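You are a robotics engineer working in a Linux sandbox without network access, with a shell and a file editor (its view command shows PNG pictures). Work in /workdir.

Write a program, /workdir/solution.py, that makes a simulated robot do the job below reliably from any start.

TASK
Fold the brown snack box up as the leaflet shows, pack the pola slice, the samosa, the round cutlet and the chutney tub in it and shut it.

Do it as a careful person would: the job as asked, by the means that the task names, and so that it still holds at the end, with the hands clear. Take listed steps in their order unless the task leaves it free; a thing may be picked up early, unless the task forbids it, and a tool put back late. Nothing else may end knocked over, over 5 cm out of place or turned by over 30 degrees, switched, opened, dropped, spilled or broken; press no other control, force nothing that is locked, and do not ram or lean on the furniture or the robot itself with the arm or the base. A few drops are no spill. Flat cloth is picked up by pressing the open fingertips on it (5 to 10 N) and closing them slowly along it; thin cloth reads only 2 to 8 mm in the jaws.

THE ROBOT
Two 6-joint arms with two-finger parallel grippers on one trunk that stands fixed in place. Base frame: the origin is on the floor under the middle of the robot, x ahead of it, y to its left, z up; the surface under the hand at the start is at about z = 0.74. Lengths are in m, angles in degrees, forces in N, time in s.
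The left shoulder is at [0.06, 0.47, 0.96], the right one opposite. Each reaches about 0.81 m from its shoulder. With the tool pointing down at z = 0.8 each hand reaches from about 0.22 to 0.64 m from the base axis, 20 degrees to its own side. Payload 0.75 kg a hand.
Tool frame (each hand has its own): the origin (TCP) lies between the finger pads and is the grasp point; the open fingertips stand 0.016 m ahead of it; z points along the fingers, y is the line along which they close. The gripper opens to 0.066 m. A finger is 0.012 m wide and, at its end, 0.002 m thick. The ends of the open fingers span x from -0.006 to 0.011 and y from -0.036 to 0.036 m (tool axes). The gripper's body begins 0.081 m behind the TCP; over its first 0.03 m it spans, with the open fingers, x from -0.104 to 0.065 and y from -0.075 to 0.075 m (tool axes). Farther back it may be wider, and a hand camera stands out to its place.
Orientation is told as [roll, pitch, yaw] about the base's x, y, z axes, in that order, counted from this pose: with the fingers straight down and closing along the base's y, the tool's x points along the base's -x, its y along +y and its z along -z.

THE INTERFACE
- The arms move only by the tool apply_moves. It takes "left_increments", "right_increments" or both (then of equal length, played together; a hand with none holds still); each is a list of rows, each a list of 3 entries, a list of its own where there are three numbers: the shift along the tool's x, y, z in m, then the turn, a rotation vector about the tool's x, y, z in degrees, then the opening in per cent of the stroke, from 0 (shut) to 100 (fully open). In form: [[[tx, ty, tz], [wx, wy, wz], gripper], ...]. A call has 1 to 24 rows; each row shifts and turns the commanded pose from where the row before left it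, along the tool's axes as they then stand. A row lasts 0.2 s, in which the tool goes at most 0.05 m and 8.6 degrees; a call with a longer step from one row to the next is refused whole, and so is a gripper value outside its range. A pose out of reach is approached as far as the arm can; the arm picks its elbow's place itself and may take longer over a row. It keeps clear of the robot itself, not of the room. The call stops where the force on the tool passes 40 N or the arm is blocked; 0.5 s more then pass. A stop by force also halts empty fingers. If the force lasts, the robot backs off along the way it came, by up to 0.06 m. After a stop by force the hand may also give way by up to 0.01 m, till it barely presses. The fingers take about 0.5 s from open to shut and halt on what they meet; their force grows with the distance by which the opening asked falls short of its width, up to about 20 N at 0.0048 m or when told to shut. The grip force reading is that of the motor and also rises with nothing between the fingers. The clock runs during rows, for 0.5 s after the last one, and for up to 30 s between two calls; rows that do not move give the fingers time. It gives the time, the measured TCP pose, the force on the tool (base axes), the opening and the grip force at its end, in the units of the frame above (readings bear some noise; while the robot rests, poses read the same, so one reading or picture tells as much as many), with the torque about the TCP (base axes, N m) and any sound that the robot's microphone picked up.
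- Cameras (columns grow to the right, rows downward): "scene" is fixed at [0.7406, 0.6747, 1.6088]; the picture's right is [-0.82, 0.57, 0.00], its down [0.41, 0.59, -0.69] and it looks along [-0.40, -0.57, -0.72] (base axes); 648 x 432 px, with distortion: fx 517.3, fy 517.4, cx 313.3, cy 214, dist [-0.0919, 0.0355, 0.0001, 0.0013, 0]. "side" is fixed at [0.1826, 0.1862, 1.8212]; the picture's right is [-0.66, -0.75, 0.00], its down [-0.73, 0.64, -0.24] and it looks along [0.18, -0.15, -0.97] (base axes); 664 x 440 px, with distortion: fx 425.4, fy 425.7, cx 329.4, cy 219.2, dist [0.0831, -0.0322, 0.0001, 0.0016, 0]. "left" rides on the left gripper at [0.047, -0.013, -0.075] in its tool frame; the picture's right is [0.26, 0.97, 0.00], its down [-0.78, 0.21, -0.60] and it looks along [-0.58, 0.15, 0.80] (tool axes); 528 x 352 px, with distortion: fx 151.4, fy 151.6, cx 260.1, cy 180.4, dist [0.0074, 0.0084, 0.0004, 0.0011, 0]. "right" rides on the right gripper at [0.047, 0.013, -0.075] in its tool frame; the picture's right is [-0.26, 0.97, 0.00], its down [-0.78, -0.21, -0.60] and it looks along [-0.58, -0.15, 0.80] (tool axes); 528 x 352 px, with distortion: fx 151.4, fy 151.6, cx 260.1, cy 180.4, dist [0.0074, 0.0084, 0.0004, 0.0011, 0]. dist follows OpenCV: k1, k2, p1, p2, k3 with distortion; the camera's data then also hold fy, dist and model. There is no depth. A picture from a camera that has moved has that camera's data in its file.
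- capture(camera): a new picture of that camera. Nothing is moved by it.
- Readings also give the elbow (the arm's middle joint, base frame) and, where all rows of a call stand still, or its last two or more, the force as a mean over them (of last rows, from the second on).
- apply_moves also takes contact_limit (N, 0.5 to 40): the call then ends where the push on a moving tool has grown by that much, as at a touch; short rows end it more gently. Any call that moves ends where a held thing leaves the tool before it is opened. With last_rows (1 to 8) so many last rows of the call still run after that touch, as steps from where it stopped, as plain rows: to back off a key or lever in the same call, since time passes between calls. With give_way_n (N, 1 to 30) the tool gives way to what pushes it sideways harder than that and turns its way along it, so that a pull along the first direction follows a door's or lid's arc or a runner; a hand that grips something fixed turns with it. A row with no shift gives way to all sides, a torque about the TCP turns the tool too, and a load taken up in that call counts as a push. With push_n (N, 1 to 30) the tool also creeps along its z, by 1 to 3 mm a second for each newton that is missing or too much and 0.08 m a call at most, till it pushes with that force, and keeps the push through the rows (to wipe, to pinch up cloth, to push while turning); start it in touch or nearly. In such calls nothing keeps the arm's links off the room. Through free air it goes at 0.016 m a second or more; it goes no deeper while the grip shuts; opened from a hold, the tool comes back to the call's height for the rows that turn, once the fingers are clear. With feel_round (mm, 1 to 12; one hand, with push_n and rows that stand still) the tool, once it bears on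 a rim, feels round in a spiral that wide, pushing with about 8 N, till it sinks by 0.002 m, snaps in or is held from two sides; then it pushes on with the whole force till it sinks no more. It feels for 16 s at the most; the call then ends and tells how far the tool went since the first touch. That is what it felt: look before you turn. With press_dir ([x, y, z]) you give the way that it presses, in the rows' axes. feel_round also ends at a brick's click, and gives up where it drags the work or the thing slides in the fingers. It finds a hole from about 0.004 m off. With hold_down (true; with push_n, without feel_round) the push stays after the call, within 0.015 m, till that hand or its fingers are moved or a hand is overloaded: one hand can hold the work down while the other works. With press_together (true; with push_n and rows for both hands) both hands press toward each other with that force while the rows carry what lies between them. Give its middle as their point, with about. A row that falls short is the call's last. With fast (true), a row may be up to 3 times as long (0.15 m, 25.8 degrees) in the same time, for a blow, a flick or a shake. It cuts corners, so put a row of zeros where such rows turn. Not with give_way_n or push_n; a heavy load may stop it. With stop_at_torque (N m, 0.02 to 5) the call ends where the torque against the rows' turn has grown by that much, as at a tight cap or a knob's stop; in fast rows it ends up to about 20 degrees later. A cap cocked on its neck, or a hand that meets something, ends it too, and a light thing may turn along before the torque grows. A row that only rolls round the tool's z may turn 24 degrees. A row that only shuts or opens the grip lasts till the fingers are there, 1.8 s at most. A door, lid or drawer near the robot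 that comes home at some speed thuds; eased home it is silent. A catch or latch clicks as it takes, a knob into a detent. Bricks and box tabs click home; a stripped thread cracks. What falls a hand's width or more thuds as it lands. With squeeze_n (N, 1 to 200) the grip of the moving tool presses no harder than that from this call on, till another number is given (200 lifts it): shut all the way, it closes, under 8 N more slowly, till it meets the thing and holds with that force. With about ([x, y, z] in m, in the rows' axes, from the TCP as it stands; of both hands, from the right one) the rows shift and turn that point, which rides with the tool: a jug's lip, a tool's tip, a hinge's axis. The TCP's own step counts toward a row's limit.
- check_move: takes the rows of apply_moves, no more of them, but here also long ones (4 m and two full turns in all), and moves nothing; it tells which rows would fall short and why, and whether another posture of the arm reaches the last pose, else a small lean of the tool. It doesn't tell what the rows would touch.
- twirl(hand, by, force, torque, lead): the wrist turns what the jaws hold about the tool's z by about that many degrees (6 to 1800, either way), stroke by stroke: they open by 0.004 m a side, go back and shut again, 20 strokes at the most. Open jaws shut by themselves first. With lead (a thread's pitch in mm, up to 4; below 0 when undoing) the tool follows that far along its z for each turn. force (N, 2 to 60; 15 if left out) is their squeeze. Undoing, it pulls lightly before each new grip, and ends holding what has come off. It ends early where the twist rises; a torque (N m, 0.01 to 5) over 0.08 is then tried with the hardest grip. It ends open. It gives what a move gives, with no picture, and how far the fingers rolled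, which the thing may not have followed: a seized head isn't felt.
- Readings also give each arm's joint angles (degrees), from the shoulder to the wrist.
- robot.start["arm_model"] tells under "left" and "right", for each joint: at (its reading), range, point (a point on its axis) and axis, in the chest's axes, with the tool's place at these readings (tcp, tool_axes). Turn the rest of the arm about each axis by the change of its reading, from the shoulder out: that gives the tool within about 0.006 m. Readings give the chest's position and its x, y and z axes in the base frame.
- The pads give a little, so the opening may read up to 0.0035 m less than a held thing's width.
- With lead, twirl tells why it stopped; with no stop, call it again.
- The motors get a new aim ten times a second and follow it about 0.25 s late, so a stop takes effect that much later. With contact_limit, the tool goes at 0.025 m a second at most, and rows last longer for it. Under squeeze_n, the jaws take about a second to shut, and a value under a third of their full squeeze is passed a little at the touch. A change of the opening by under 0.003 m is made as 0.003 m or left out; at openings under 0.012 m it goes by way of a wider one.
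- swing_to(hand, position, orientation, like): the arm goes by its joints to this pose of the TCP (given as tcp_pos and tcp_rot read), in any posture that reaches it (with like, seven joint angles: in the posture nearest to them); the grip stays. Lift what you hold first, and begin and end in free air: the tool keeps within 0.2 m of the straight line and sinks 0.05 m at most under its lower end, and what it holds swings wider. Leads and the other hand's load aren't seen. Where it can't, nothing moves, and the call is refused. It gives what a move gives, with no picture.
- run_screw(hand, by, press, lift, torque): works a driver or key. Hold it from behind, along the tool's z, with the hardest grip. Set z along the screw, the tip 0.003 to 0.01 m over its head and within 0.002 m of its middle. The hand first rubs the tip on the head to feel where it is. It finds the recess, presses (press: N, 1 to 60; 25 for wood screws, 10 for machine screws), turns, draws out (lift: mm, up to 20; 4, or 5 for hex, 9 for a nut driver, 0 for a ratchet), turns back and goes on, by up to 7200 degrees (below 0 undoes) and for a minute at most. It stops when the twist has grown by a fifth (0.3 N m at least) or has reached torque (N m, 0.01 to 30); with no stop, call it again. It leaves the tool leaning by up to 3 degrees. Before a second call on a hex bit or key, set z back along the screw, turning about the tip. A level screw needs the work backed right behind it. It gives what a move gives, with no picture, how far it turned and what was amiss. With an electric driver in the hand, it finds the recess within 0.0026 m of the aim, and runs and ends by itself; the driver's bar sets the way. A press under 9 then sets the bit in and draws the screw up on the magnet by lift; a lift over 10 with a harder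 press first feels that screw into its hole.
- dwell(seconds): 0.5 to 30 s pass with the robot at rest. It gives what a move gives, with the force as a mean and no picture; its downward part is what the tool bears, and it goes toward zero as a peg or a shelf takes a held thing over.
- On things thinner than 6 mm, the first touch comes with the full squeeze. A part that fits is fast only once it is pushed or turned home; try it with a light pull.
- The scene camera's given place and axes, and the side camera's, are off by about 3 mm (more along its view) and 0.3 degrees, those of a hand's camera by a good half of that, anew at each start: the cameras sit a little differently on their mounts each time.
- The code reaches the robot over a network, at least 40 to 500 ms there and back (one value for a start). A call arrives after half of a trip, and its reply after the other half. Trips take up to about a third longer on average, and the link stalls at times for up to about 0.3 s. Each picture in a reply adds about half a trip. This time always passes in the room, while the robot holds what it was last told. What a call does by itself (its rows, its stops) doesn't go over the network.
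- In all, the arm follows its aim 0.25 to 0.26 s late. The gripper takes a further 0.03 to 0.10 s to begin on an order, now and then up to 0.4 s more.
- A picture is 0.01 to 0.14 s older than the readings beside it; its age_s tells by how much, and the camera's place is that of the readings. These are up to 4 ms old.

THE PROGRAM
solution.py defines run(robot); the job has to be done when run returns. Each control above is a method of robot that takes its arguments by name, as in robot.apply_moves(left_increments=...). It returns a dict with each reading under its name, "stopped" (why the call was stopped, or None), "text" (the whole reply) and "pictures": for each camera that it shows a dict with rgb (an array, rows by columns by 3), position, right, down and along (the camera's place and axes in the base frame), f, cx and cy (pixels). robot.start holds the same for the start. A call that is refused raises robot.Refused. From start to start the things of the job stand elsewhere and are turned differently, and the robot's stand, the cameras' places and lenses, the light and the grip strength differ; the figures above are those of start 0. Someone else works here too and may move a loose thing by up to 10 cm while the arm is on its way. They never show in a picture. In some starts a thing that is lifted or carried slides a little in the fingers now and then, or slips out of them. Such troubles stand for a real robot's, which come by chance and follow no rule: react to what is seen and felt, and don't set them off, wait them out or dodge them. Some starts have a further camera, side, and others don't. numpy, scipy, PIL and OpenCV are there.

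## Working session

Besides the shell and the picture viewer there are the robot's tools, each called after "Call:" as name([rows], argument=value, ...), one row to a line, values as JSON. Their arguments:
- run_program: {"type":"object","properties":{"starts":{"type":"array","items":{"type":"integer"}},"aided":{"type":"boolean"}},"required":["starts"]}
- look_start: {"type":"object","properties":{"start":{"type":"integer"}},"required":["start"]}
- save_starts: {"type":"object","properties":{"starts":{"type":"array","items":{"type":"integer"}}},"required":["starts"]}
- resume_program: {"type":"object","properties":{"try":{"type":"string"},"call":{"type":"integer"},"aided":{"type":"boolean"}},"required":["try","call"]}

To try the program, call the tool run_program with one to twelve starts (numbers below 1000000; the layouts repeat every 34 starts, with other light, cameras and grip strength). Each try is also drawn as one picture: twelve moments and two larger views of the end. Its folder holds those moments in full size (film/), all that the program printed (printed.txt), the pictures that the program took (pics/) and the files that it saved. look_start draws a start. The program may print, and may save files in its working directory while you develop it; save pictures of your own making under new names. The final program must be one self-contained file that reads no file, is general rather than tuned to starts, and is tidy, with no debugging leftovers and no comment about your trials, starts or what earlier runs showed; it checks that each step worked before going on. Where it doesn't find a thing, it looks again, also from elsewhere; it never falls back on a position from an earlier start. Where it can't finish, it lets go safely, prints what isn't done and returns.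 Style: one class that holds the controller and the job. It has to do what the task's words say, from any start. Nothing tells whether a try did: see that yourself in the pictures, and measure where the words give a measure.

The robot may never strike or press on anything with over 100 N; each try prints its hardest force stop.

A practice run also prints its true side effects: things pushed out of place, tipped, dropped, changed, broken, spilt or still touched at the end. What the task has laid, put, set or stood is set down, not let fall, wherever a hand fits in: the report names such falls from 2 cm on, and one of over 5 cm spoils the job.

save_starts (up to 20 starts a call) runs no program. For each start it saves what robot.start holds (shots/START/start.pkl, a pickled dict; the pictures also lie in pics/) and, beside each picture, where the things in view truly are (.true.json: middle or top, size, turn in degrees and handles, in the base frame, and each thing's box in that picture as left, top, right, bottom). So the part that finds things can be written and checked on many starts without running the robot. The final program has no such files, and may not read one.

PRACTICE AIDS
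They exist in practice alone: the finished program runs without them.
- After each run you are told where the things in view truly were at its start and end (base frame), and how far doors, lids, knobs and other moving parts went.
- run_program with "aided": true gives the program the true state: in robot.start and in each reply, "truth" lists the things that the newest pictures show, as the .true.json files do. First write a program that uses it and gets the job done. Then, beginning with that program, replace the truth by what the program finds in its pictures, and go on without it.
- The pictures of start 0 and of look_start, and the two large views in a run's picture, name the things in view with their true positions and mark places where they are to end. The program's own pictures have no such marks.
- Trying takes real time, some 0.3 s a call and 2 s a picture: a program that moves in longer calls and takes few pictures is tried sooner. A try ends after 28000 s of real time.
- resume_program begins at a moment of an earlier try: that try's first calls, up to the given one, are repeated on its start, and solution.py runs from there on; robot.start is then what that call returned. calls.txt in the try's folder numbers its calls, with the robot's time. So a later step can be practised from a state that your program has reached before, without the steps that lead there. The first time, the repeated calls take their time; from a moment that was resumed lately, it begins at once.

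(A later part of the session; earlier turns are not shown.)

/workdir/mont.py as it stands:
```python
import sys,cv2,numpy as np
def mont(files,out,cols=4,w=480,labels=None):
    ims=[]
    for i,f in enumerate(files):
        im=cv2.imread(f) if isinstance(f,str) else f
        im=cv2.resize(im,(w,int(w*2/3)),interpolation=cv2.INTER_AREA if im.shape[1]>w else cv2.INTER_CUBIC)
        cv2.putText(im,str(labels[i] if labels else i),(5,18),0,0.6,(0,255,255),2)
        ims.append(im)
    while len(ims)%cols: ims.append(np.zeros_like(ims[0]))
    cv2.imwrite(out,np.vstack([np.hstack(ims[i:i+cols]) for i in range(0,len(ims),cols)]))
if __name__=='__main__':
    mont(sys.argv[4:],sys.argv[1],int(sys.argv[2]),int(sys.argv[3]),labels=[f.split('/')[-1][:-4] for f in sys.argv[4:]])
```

View /workdir/v/a.png

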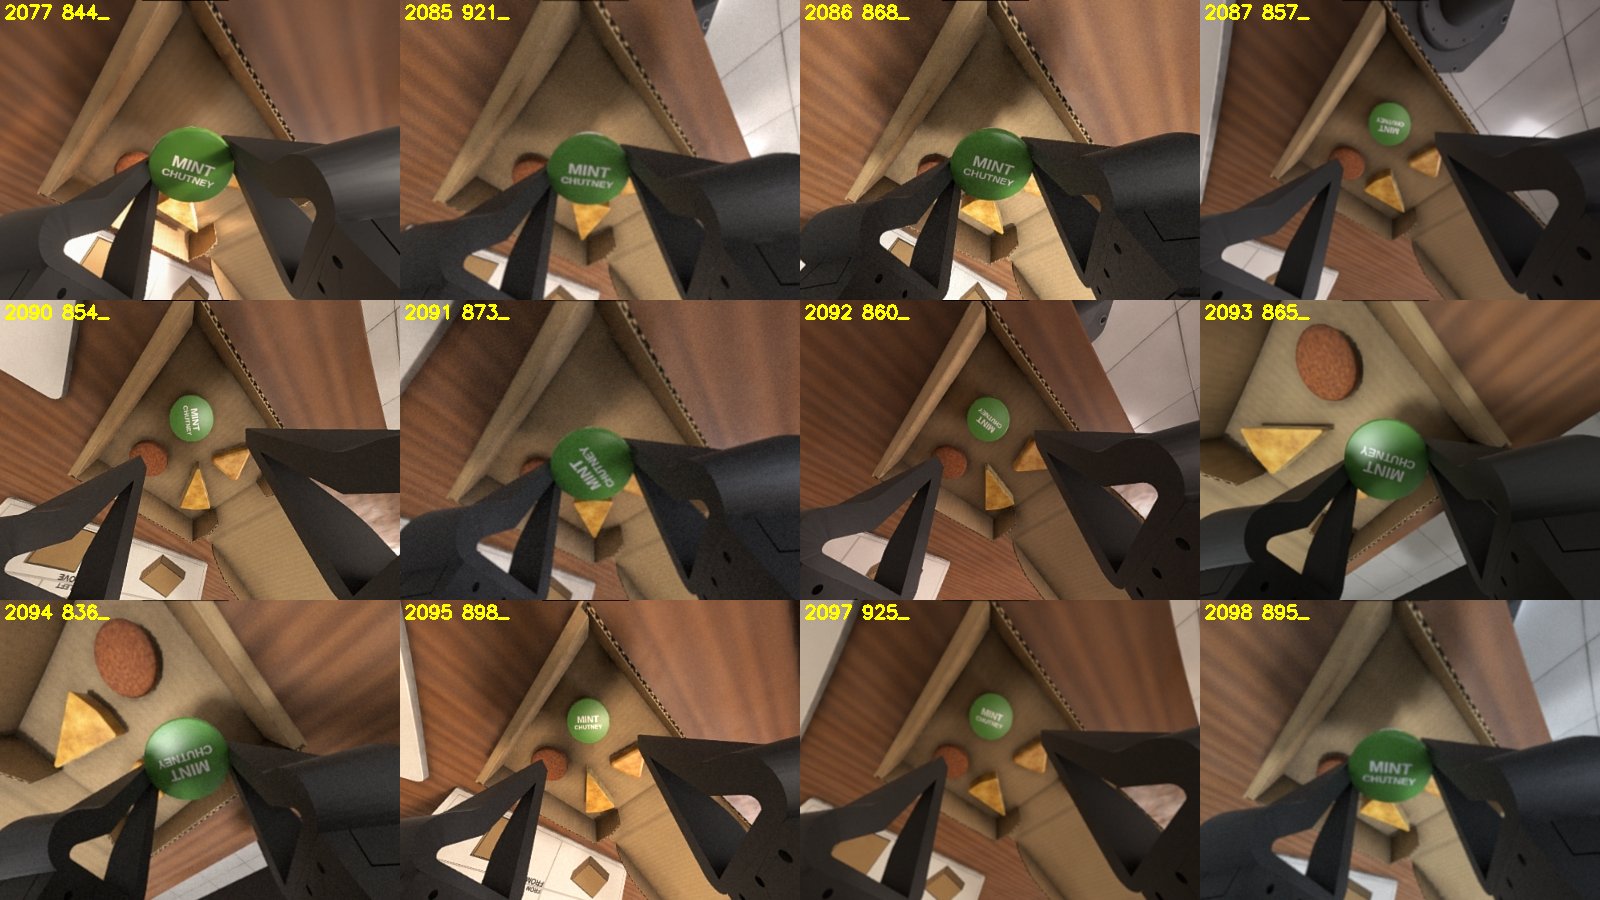

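View /workdir/v/b.png

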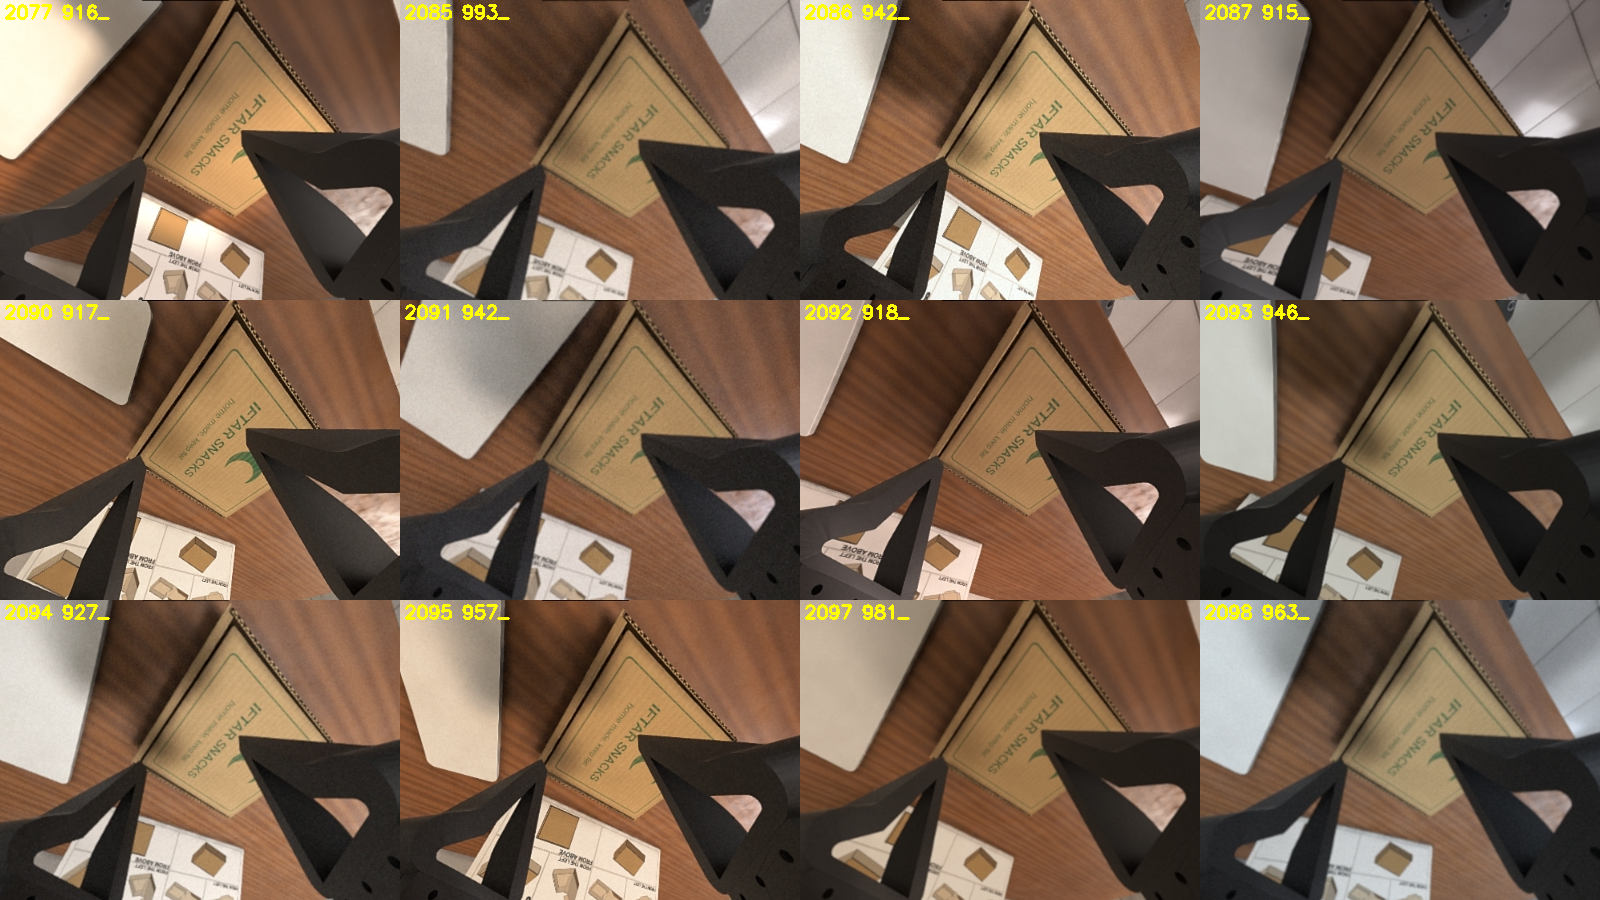

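View /workdir/v/m.png

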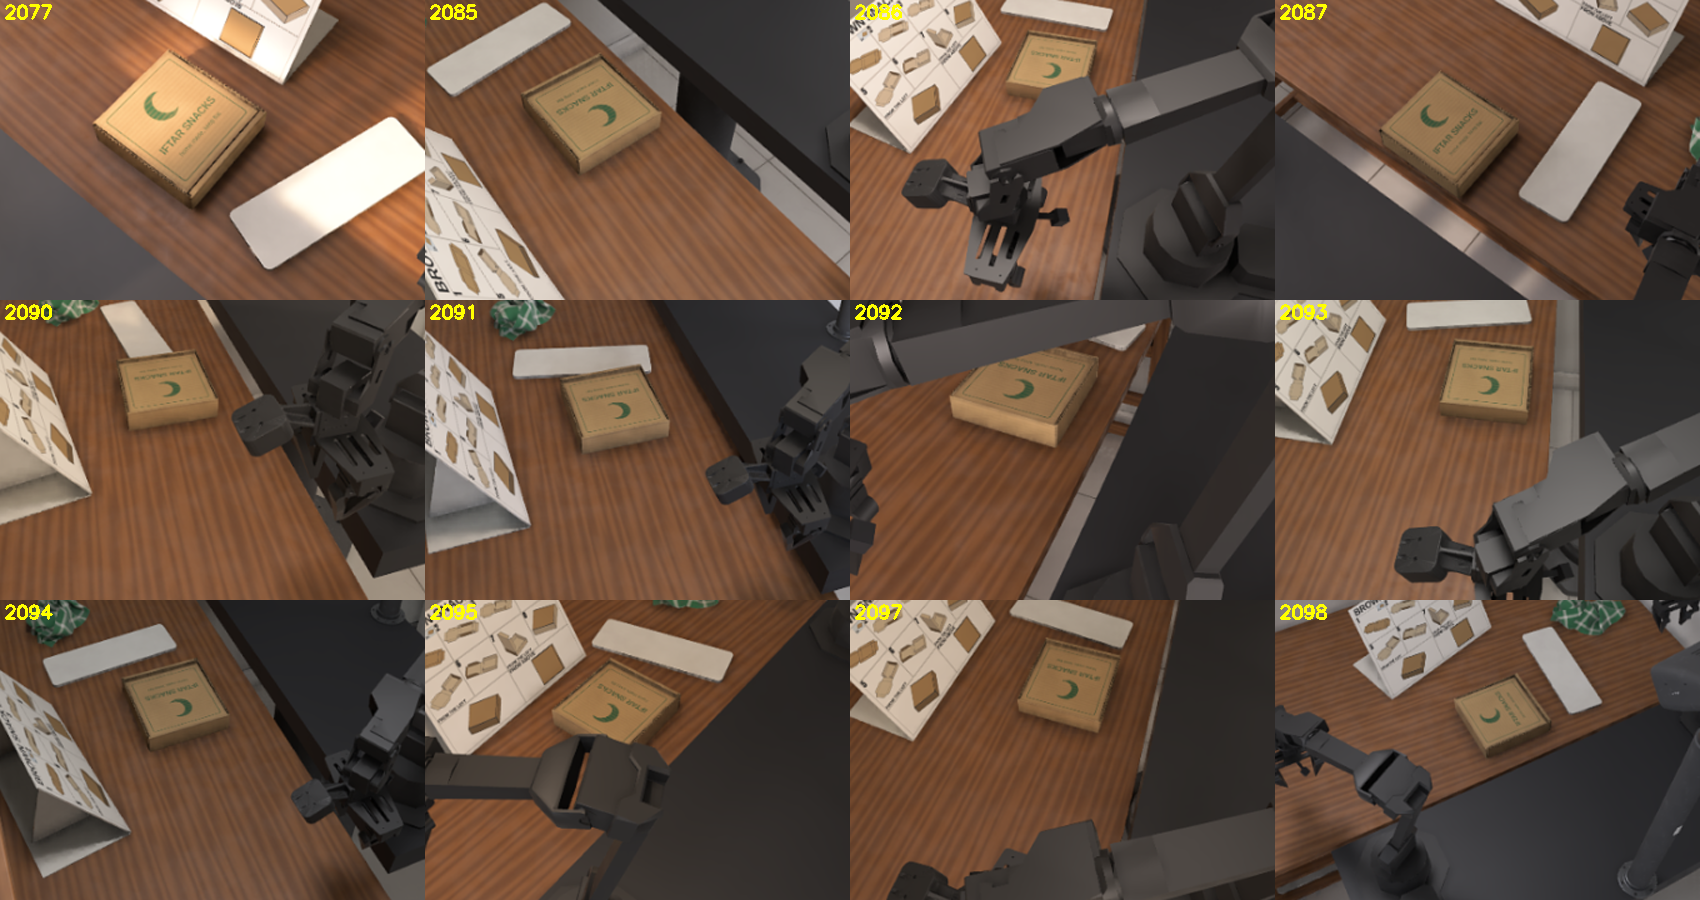

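```bash
cd /workdir; f=""; for p in 2077:844 2085:921 2086:868 2091:873 2093:865 2094:836 2098:895; do s=${p%:*}; n=${p#*:}; for k in $(ls runs/169_start$s/pics | grep right.png | sort -n | awk -F_ -v n=$n '$1>n' | head -2); do f="$f runs/169_start$s/pics/$k"; done; done; python3 mont.py v/m.png 4 440 $f; for r in runs/169_start*; do echo -n "${r#*start}: "; ls $r/pics | grep right.png | sort -n | awk -F_ '$1>560{printf "%s ",$1}'; echo; done; cmp solution.py runs/169_start2098/solution.py && echo identical; grep -nE "open\(|pickle|import |trace|truth|TODO|start [0-9]|trial" solution.py; grep -c "^class " solution.py; grep "^class " solution.py; grep -n "print(" solution.py
```

```text
2077: 685 710 716 725 736 740 744 751 757 761 765 771 780 789 793 800 814 824 828 835 844 855 857 875 916 
2085: 771 796 802 808 812 816 819 828 838 842 849 862 871 875 881 890 898 902 907 921 932 934 951 993 
2086: 733 760 764 774 785 789 792 804 815 819 825 834 845 849 856 868 879 881 899 942 
2087: 703 728 732 744 755 759 766 776 787 791 798 806 819 823 827 834 846 857 859 877 915 
2090: 705 730 737 746 755 759 763 769 779 790 794 801 810 820 824 828 832 843 854 856 874 917 
2091: 707 734 741 760 764 767 777 789 793 799 812 824 828 834 842 853 857 861 873 884 886 903 942 
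2092: 714 739 742 756 766 770 776 789 800 804 810 822 835 839 843 853 860 862 878 918 
2093: 732 757 762 772 783 787 794 804 815 819 826 835 846 850 855 865 876 878 896 946 
2094: 702 727 732 741 752 756 760 772 783 787 794 804 813 817 824 836 845 847 864 906 912 914 927 
2095: 755 780 784 794 807 811 818 828 837 841 847 855 866 870 877 887 898 900 919 957 
2097: 766 791 794 803 812 816 822 828 832 836 843 854 865 869 872 882 893 897 904 916 925 927 945 981 
2098: 762 787 794 804 815 819 822 830 841 845 852 863 876 880 887 895 906 908 924 963 
identical
11:import contextlib
12:import functools
13:from types import SimpleNamespace
15:import cv2
16:import numpy as np
17:from scipy.spatial import ConvexHull
18:from scipy.spatial.transform import Rotation
2
class Failure(Exception):
class BoxPacker:
2196:            print(f'Stopped because {self.trouble}. Not done: {", ".join(what for what, _ in steps)}.')
2198:            print('The box is folded, packed and shut.')
```

View /workdir/v/m.png

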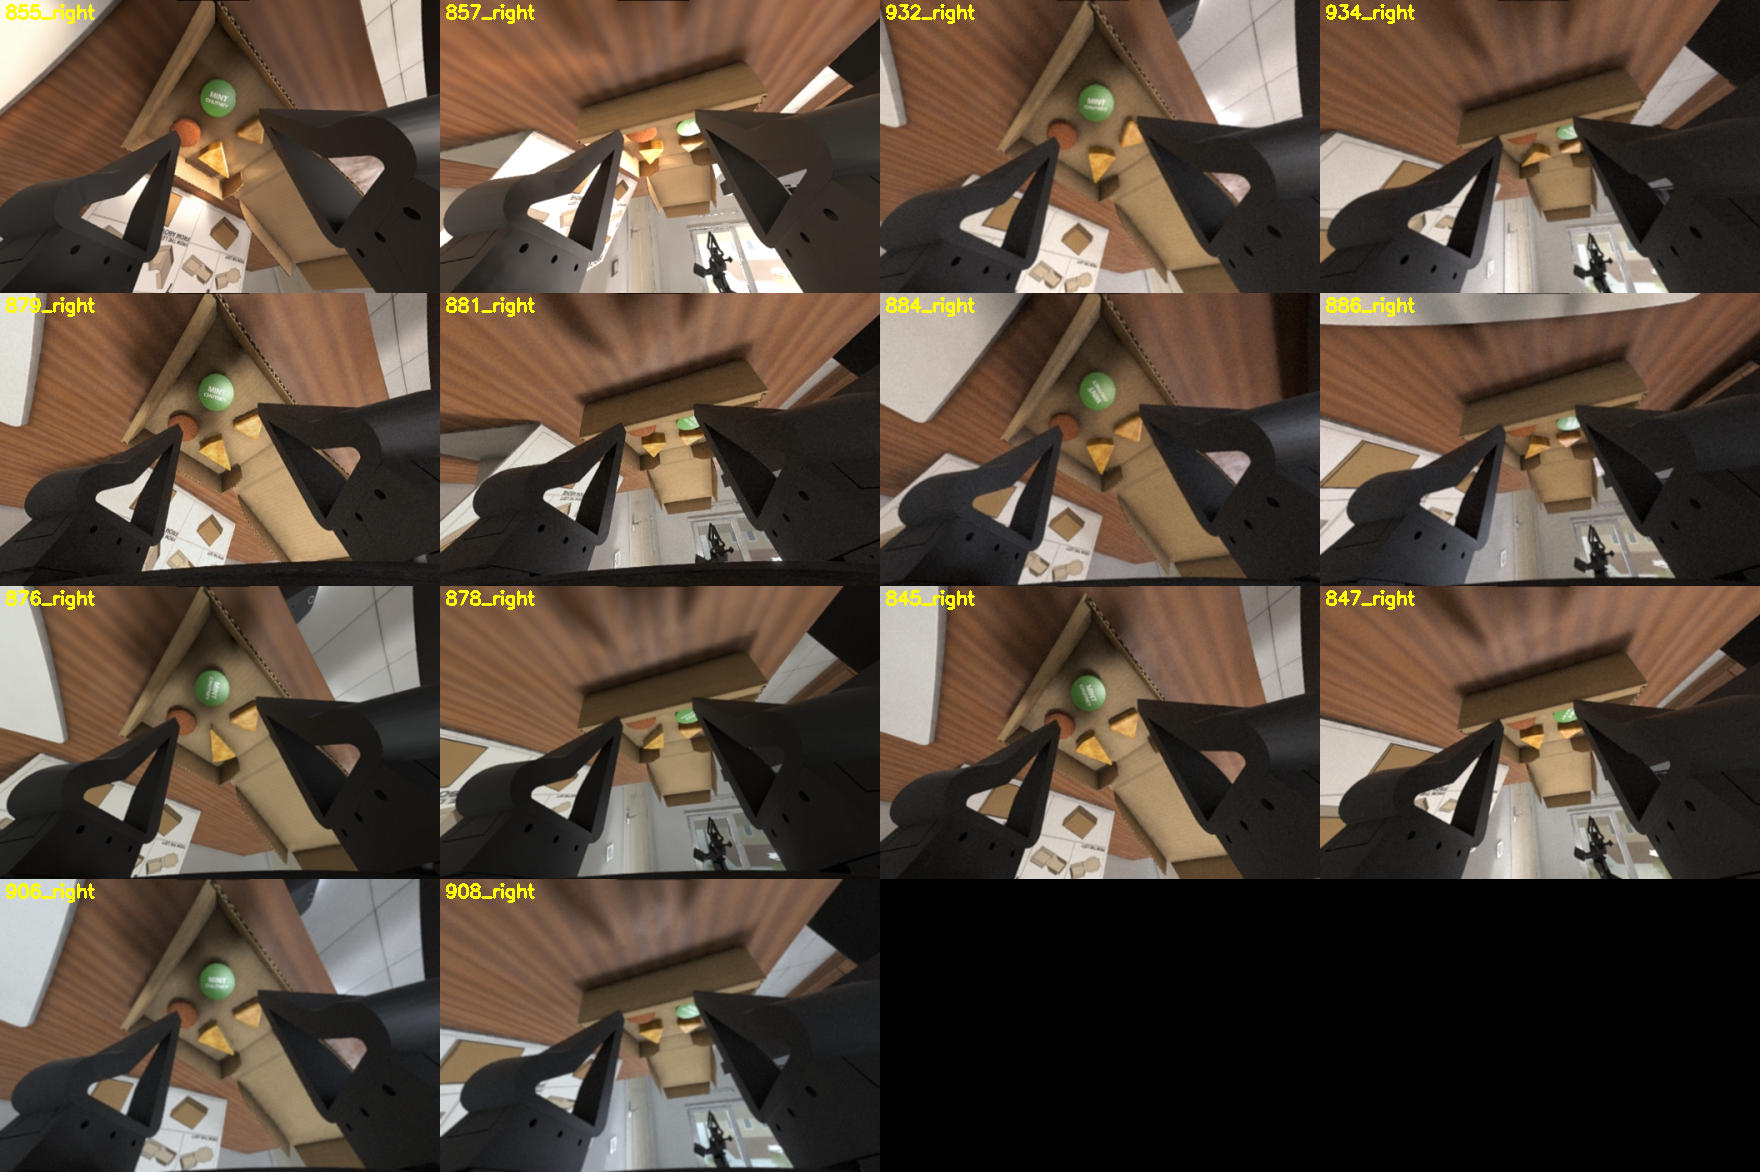

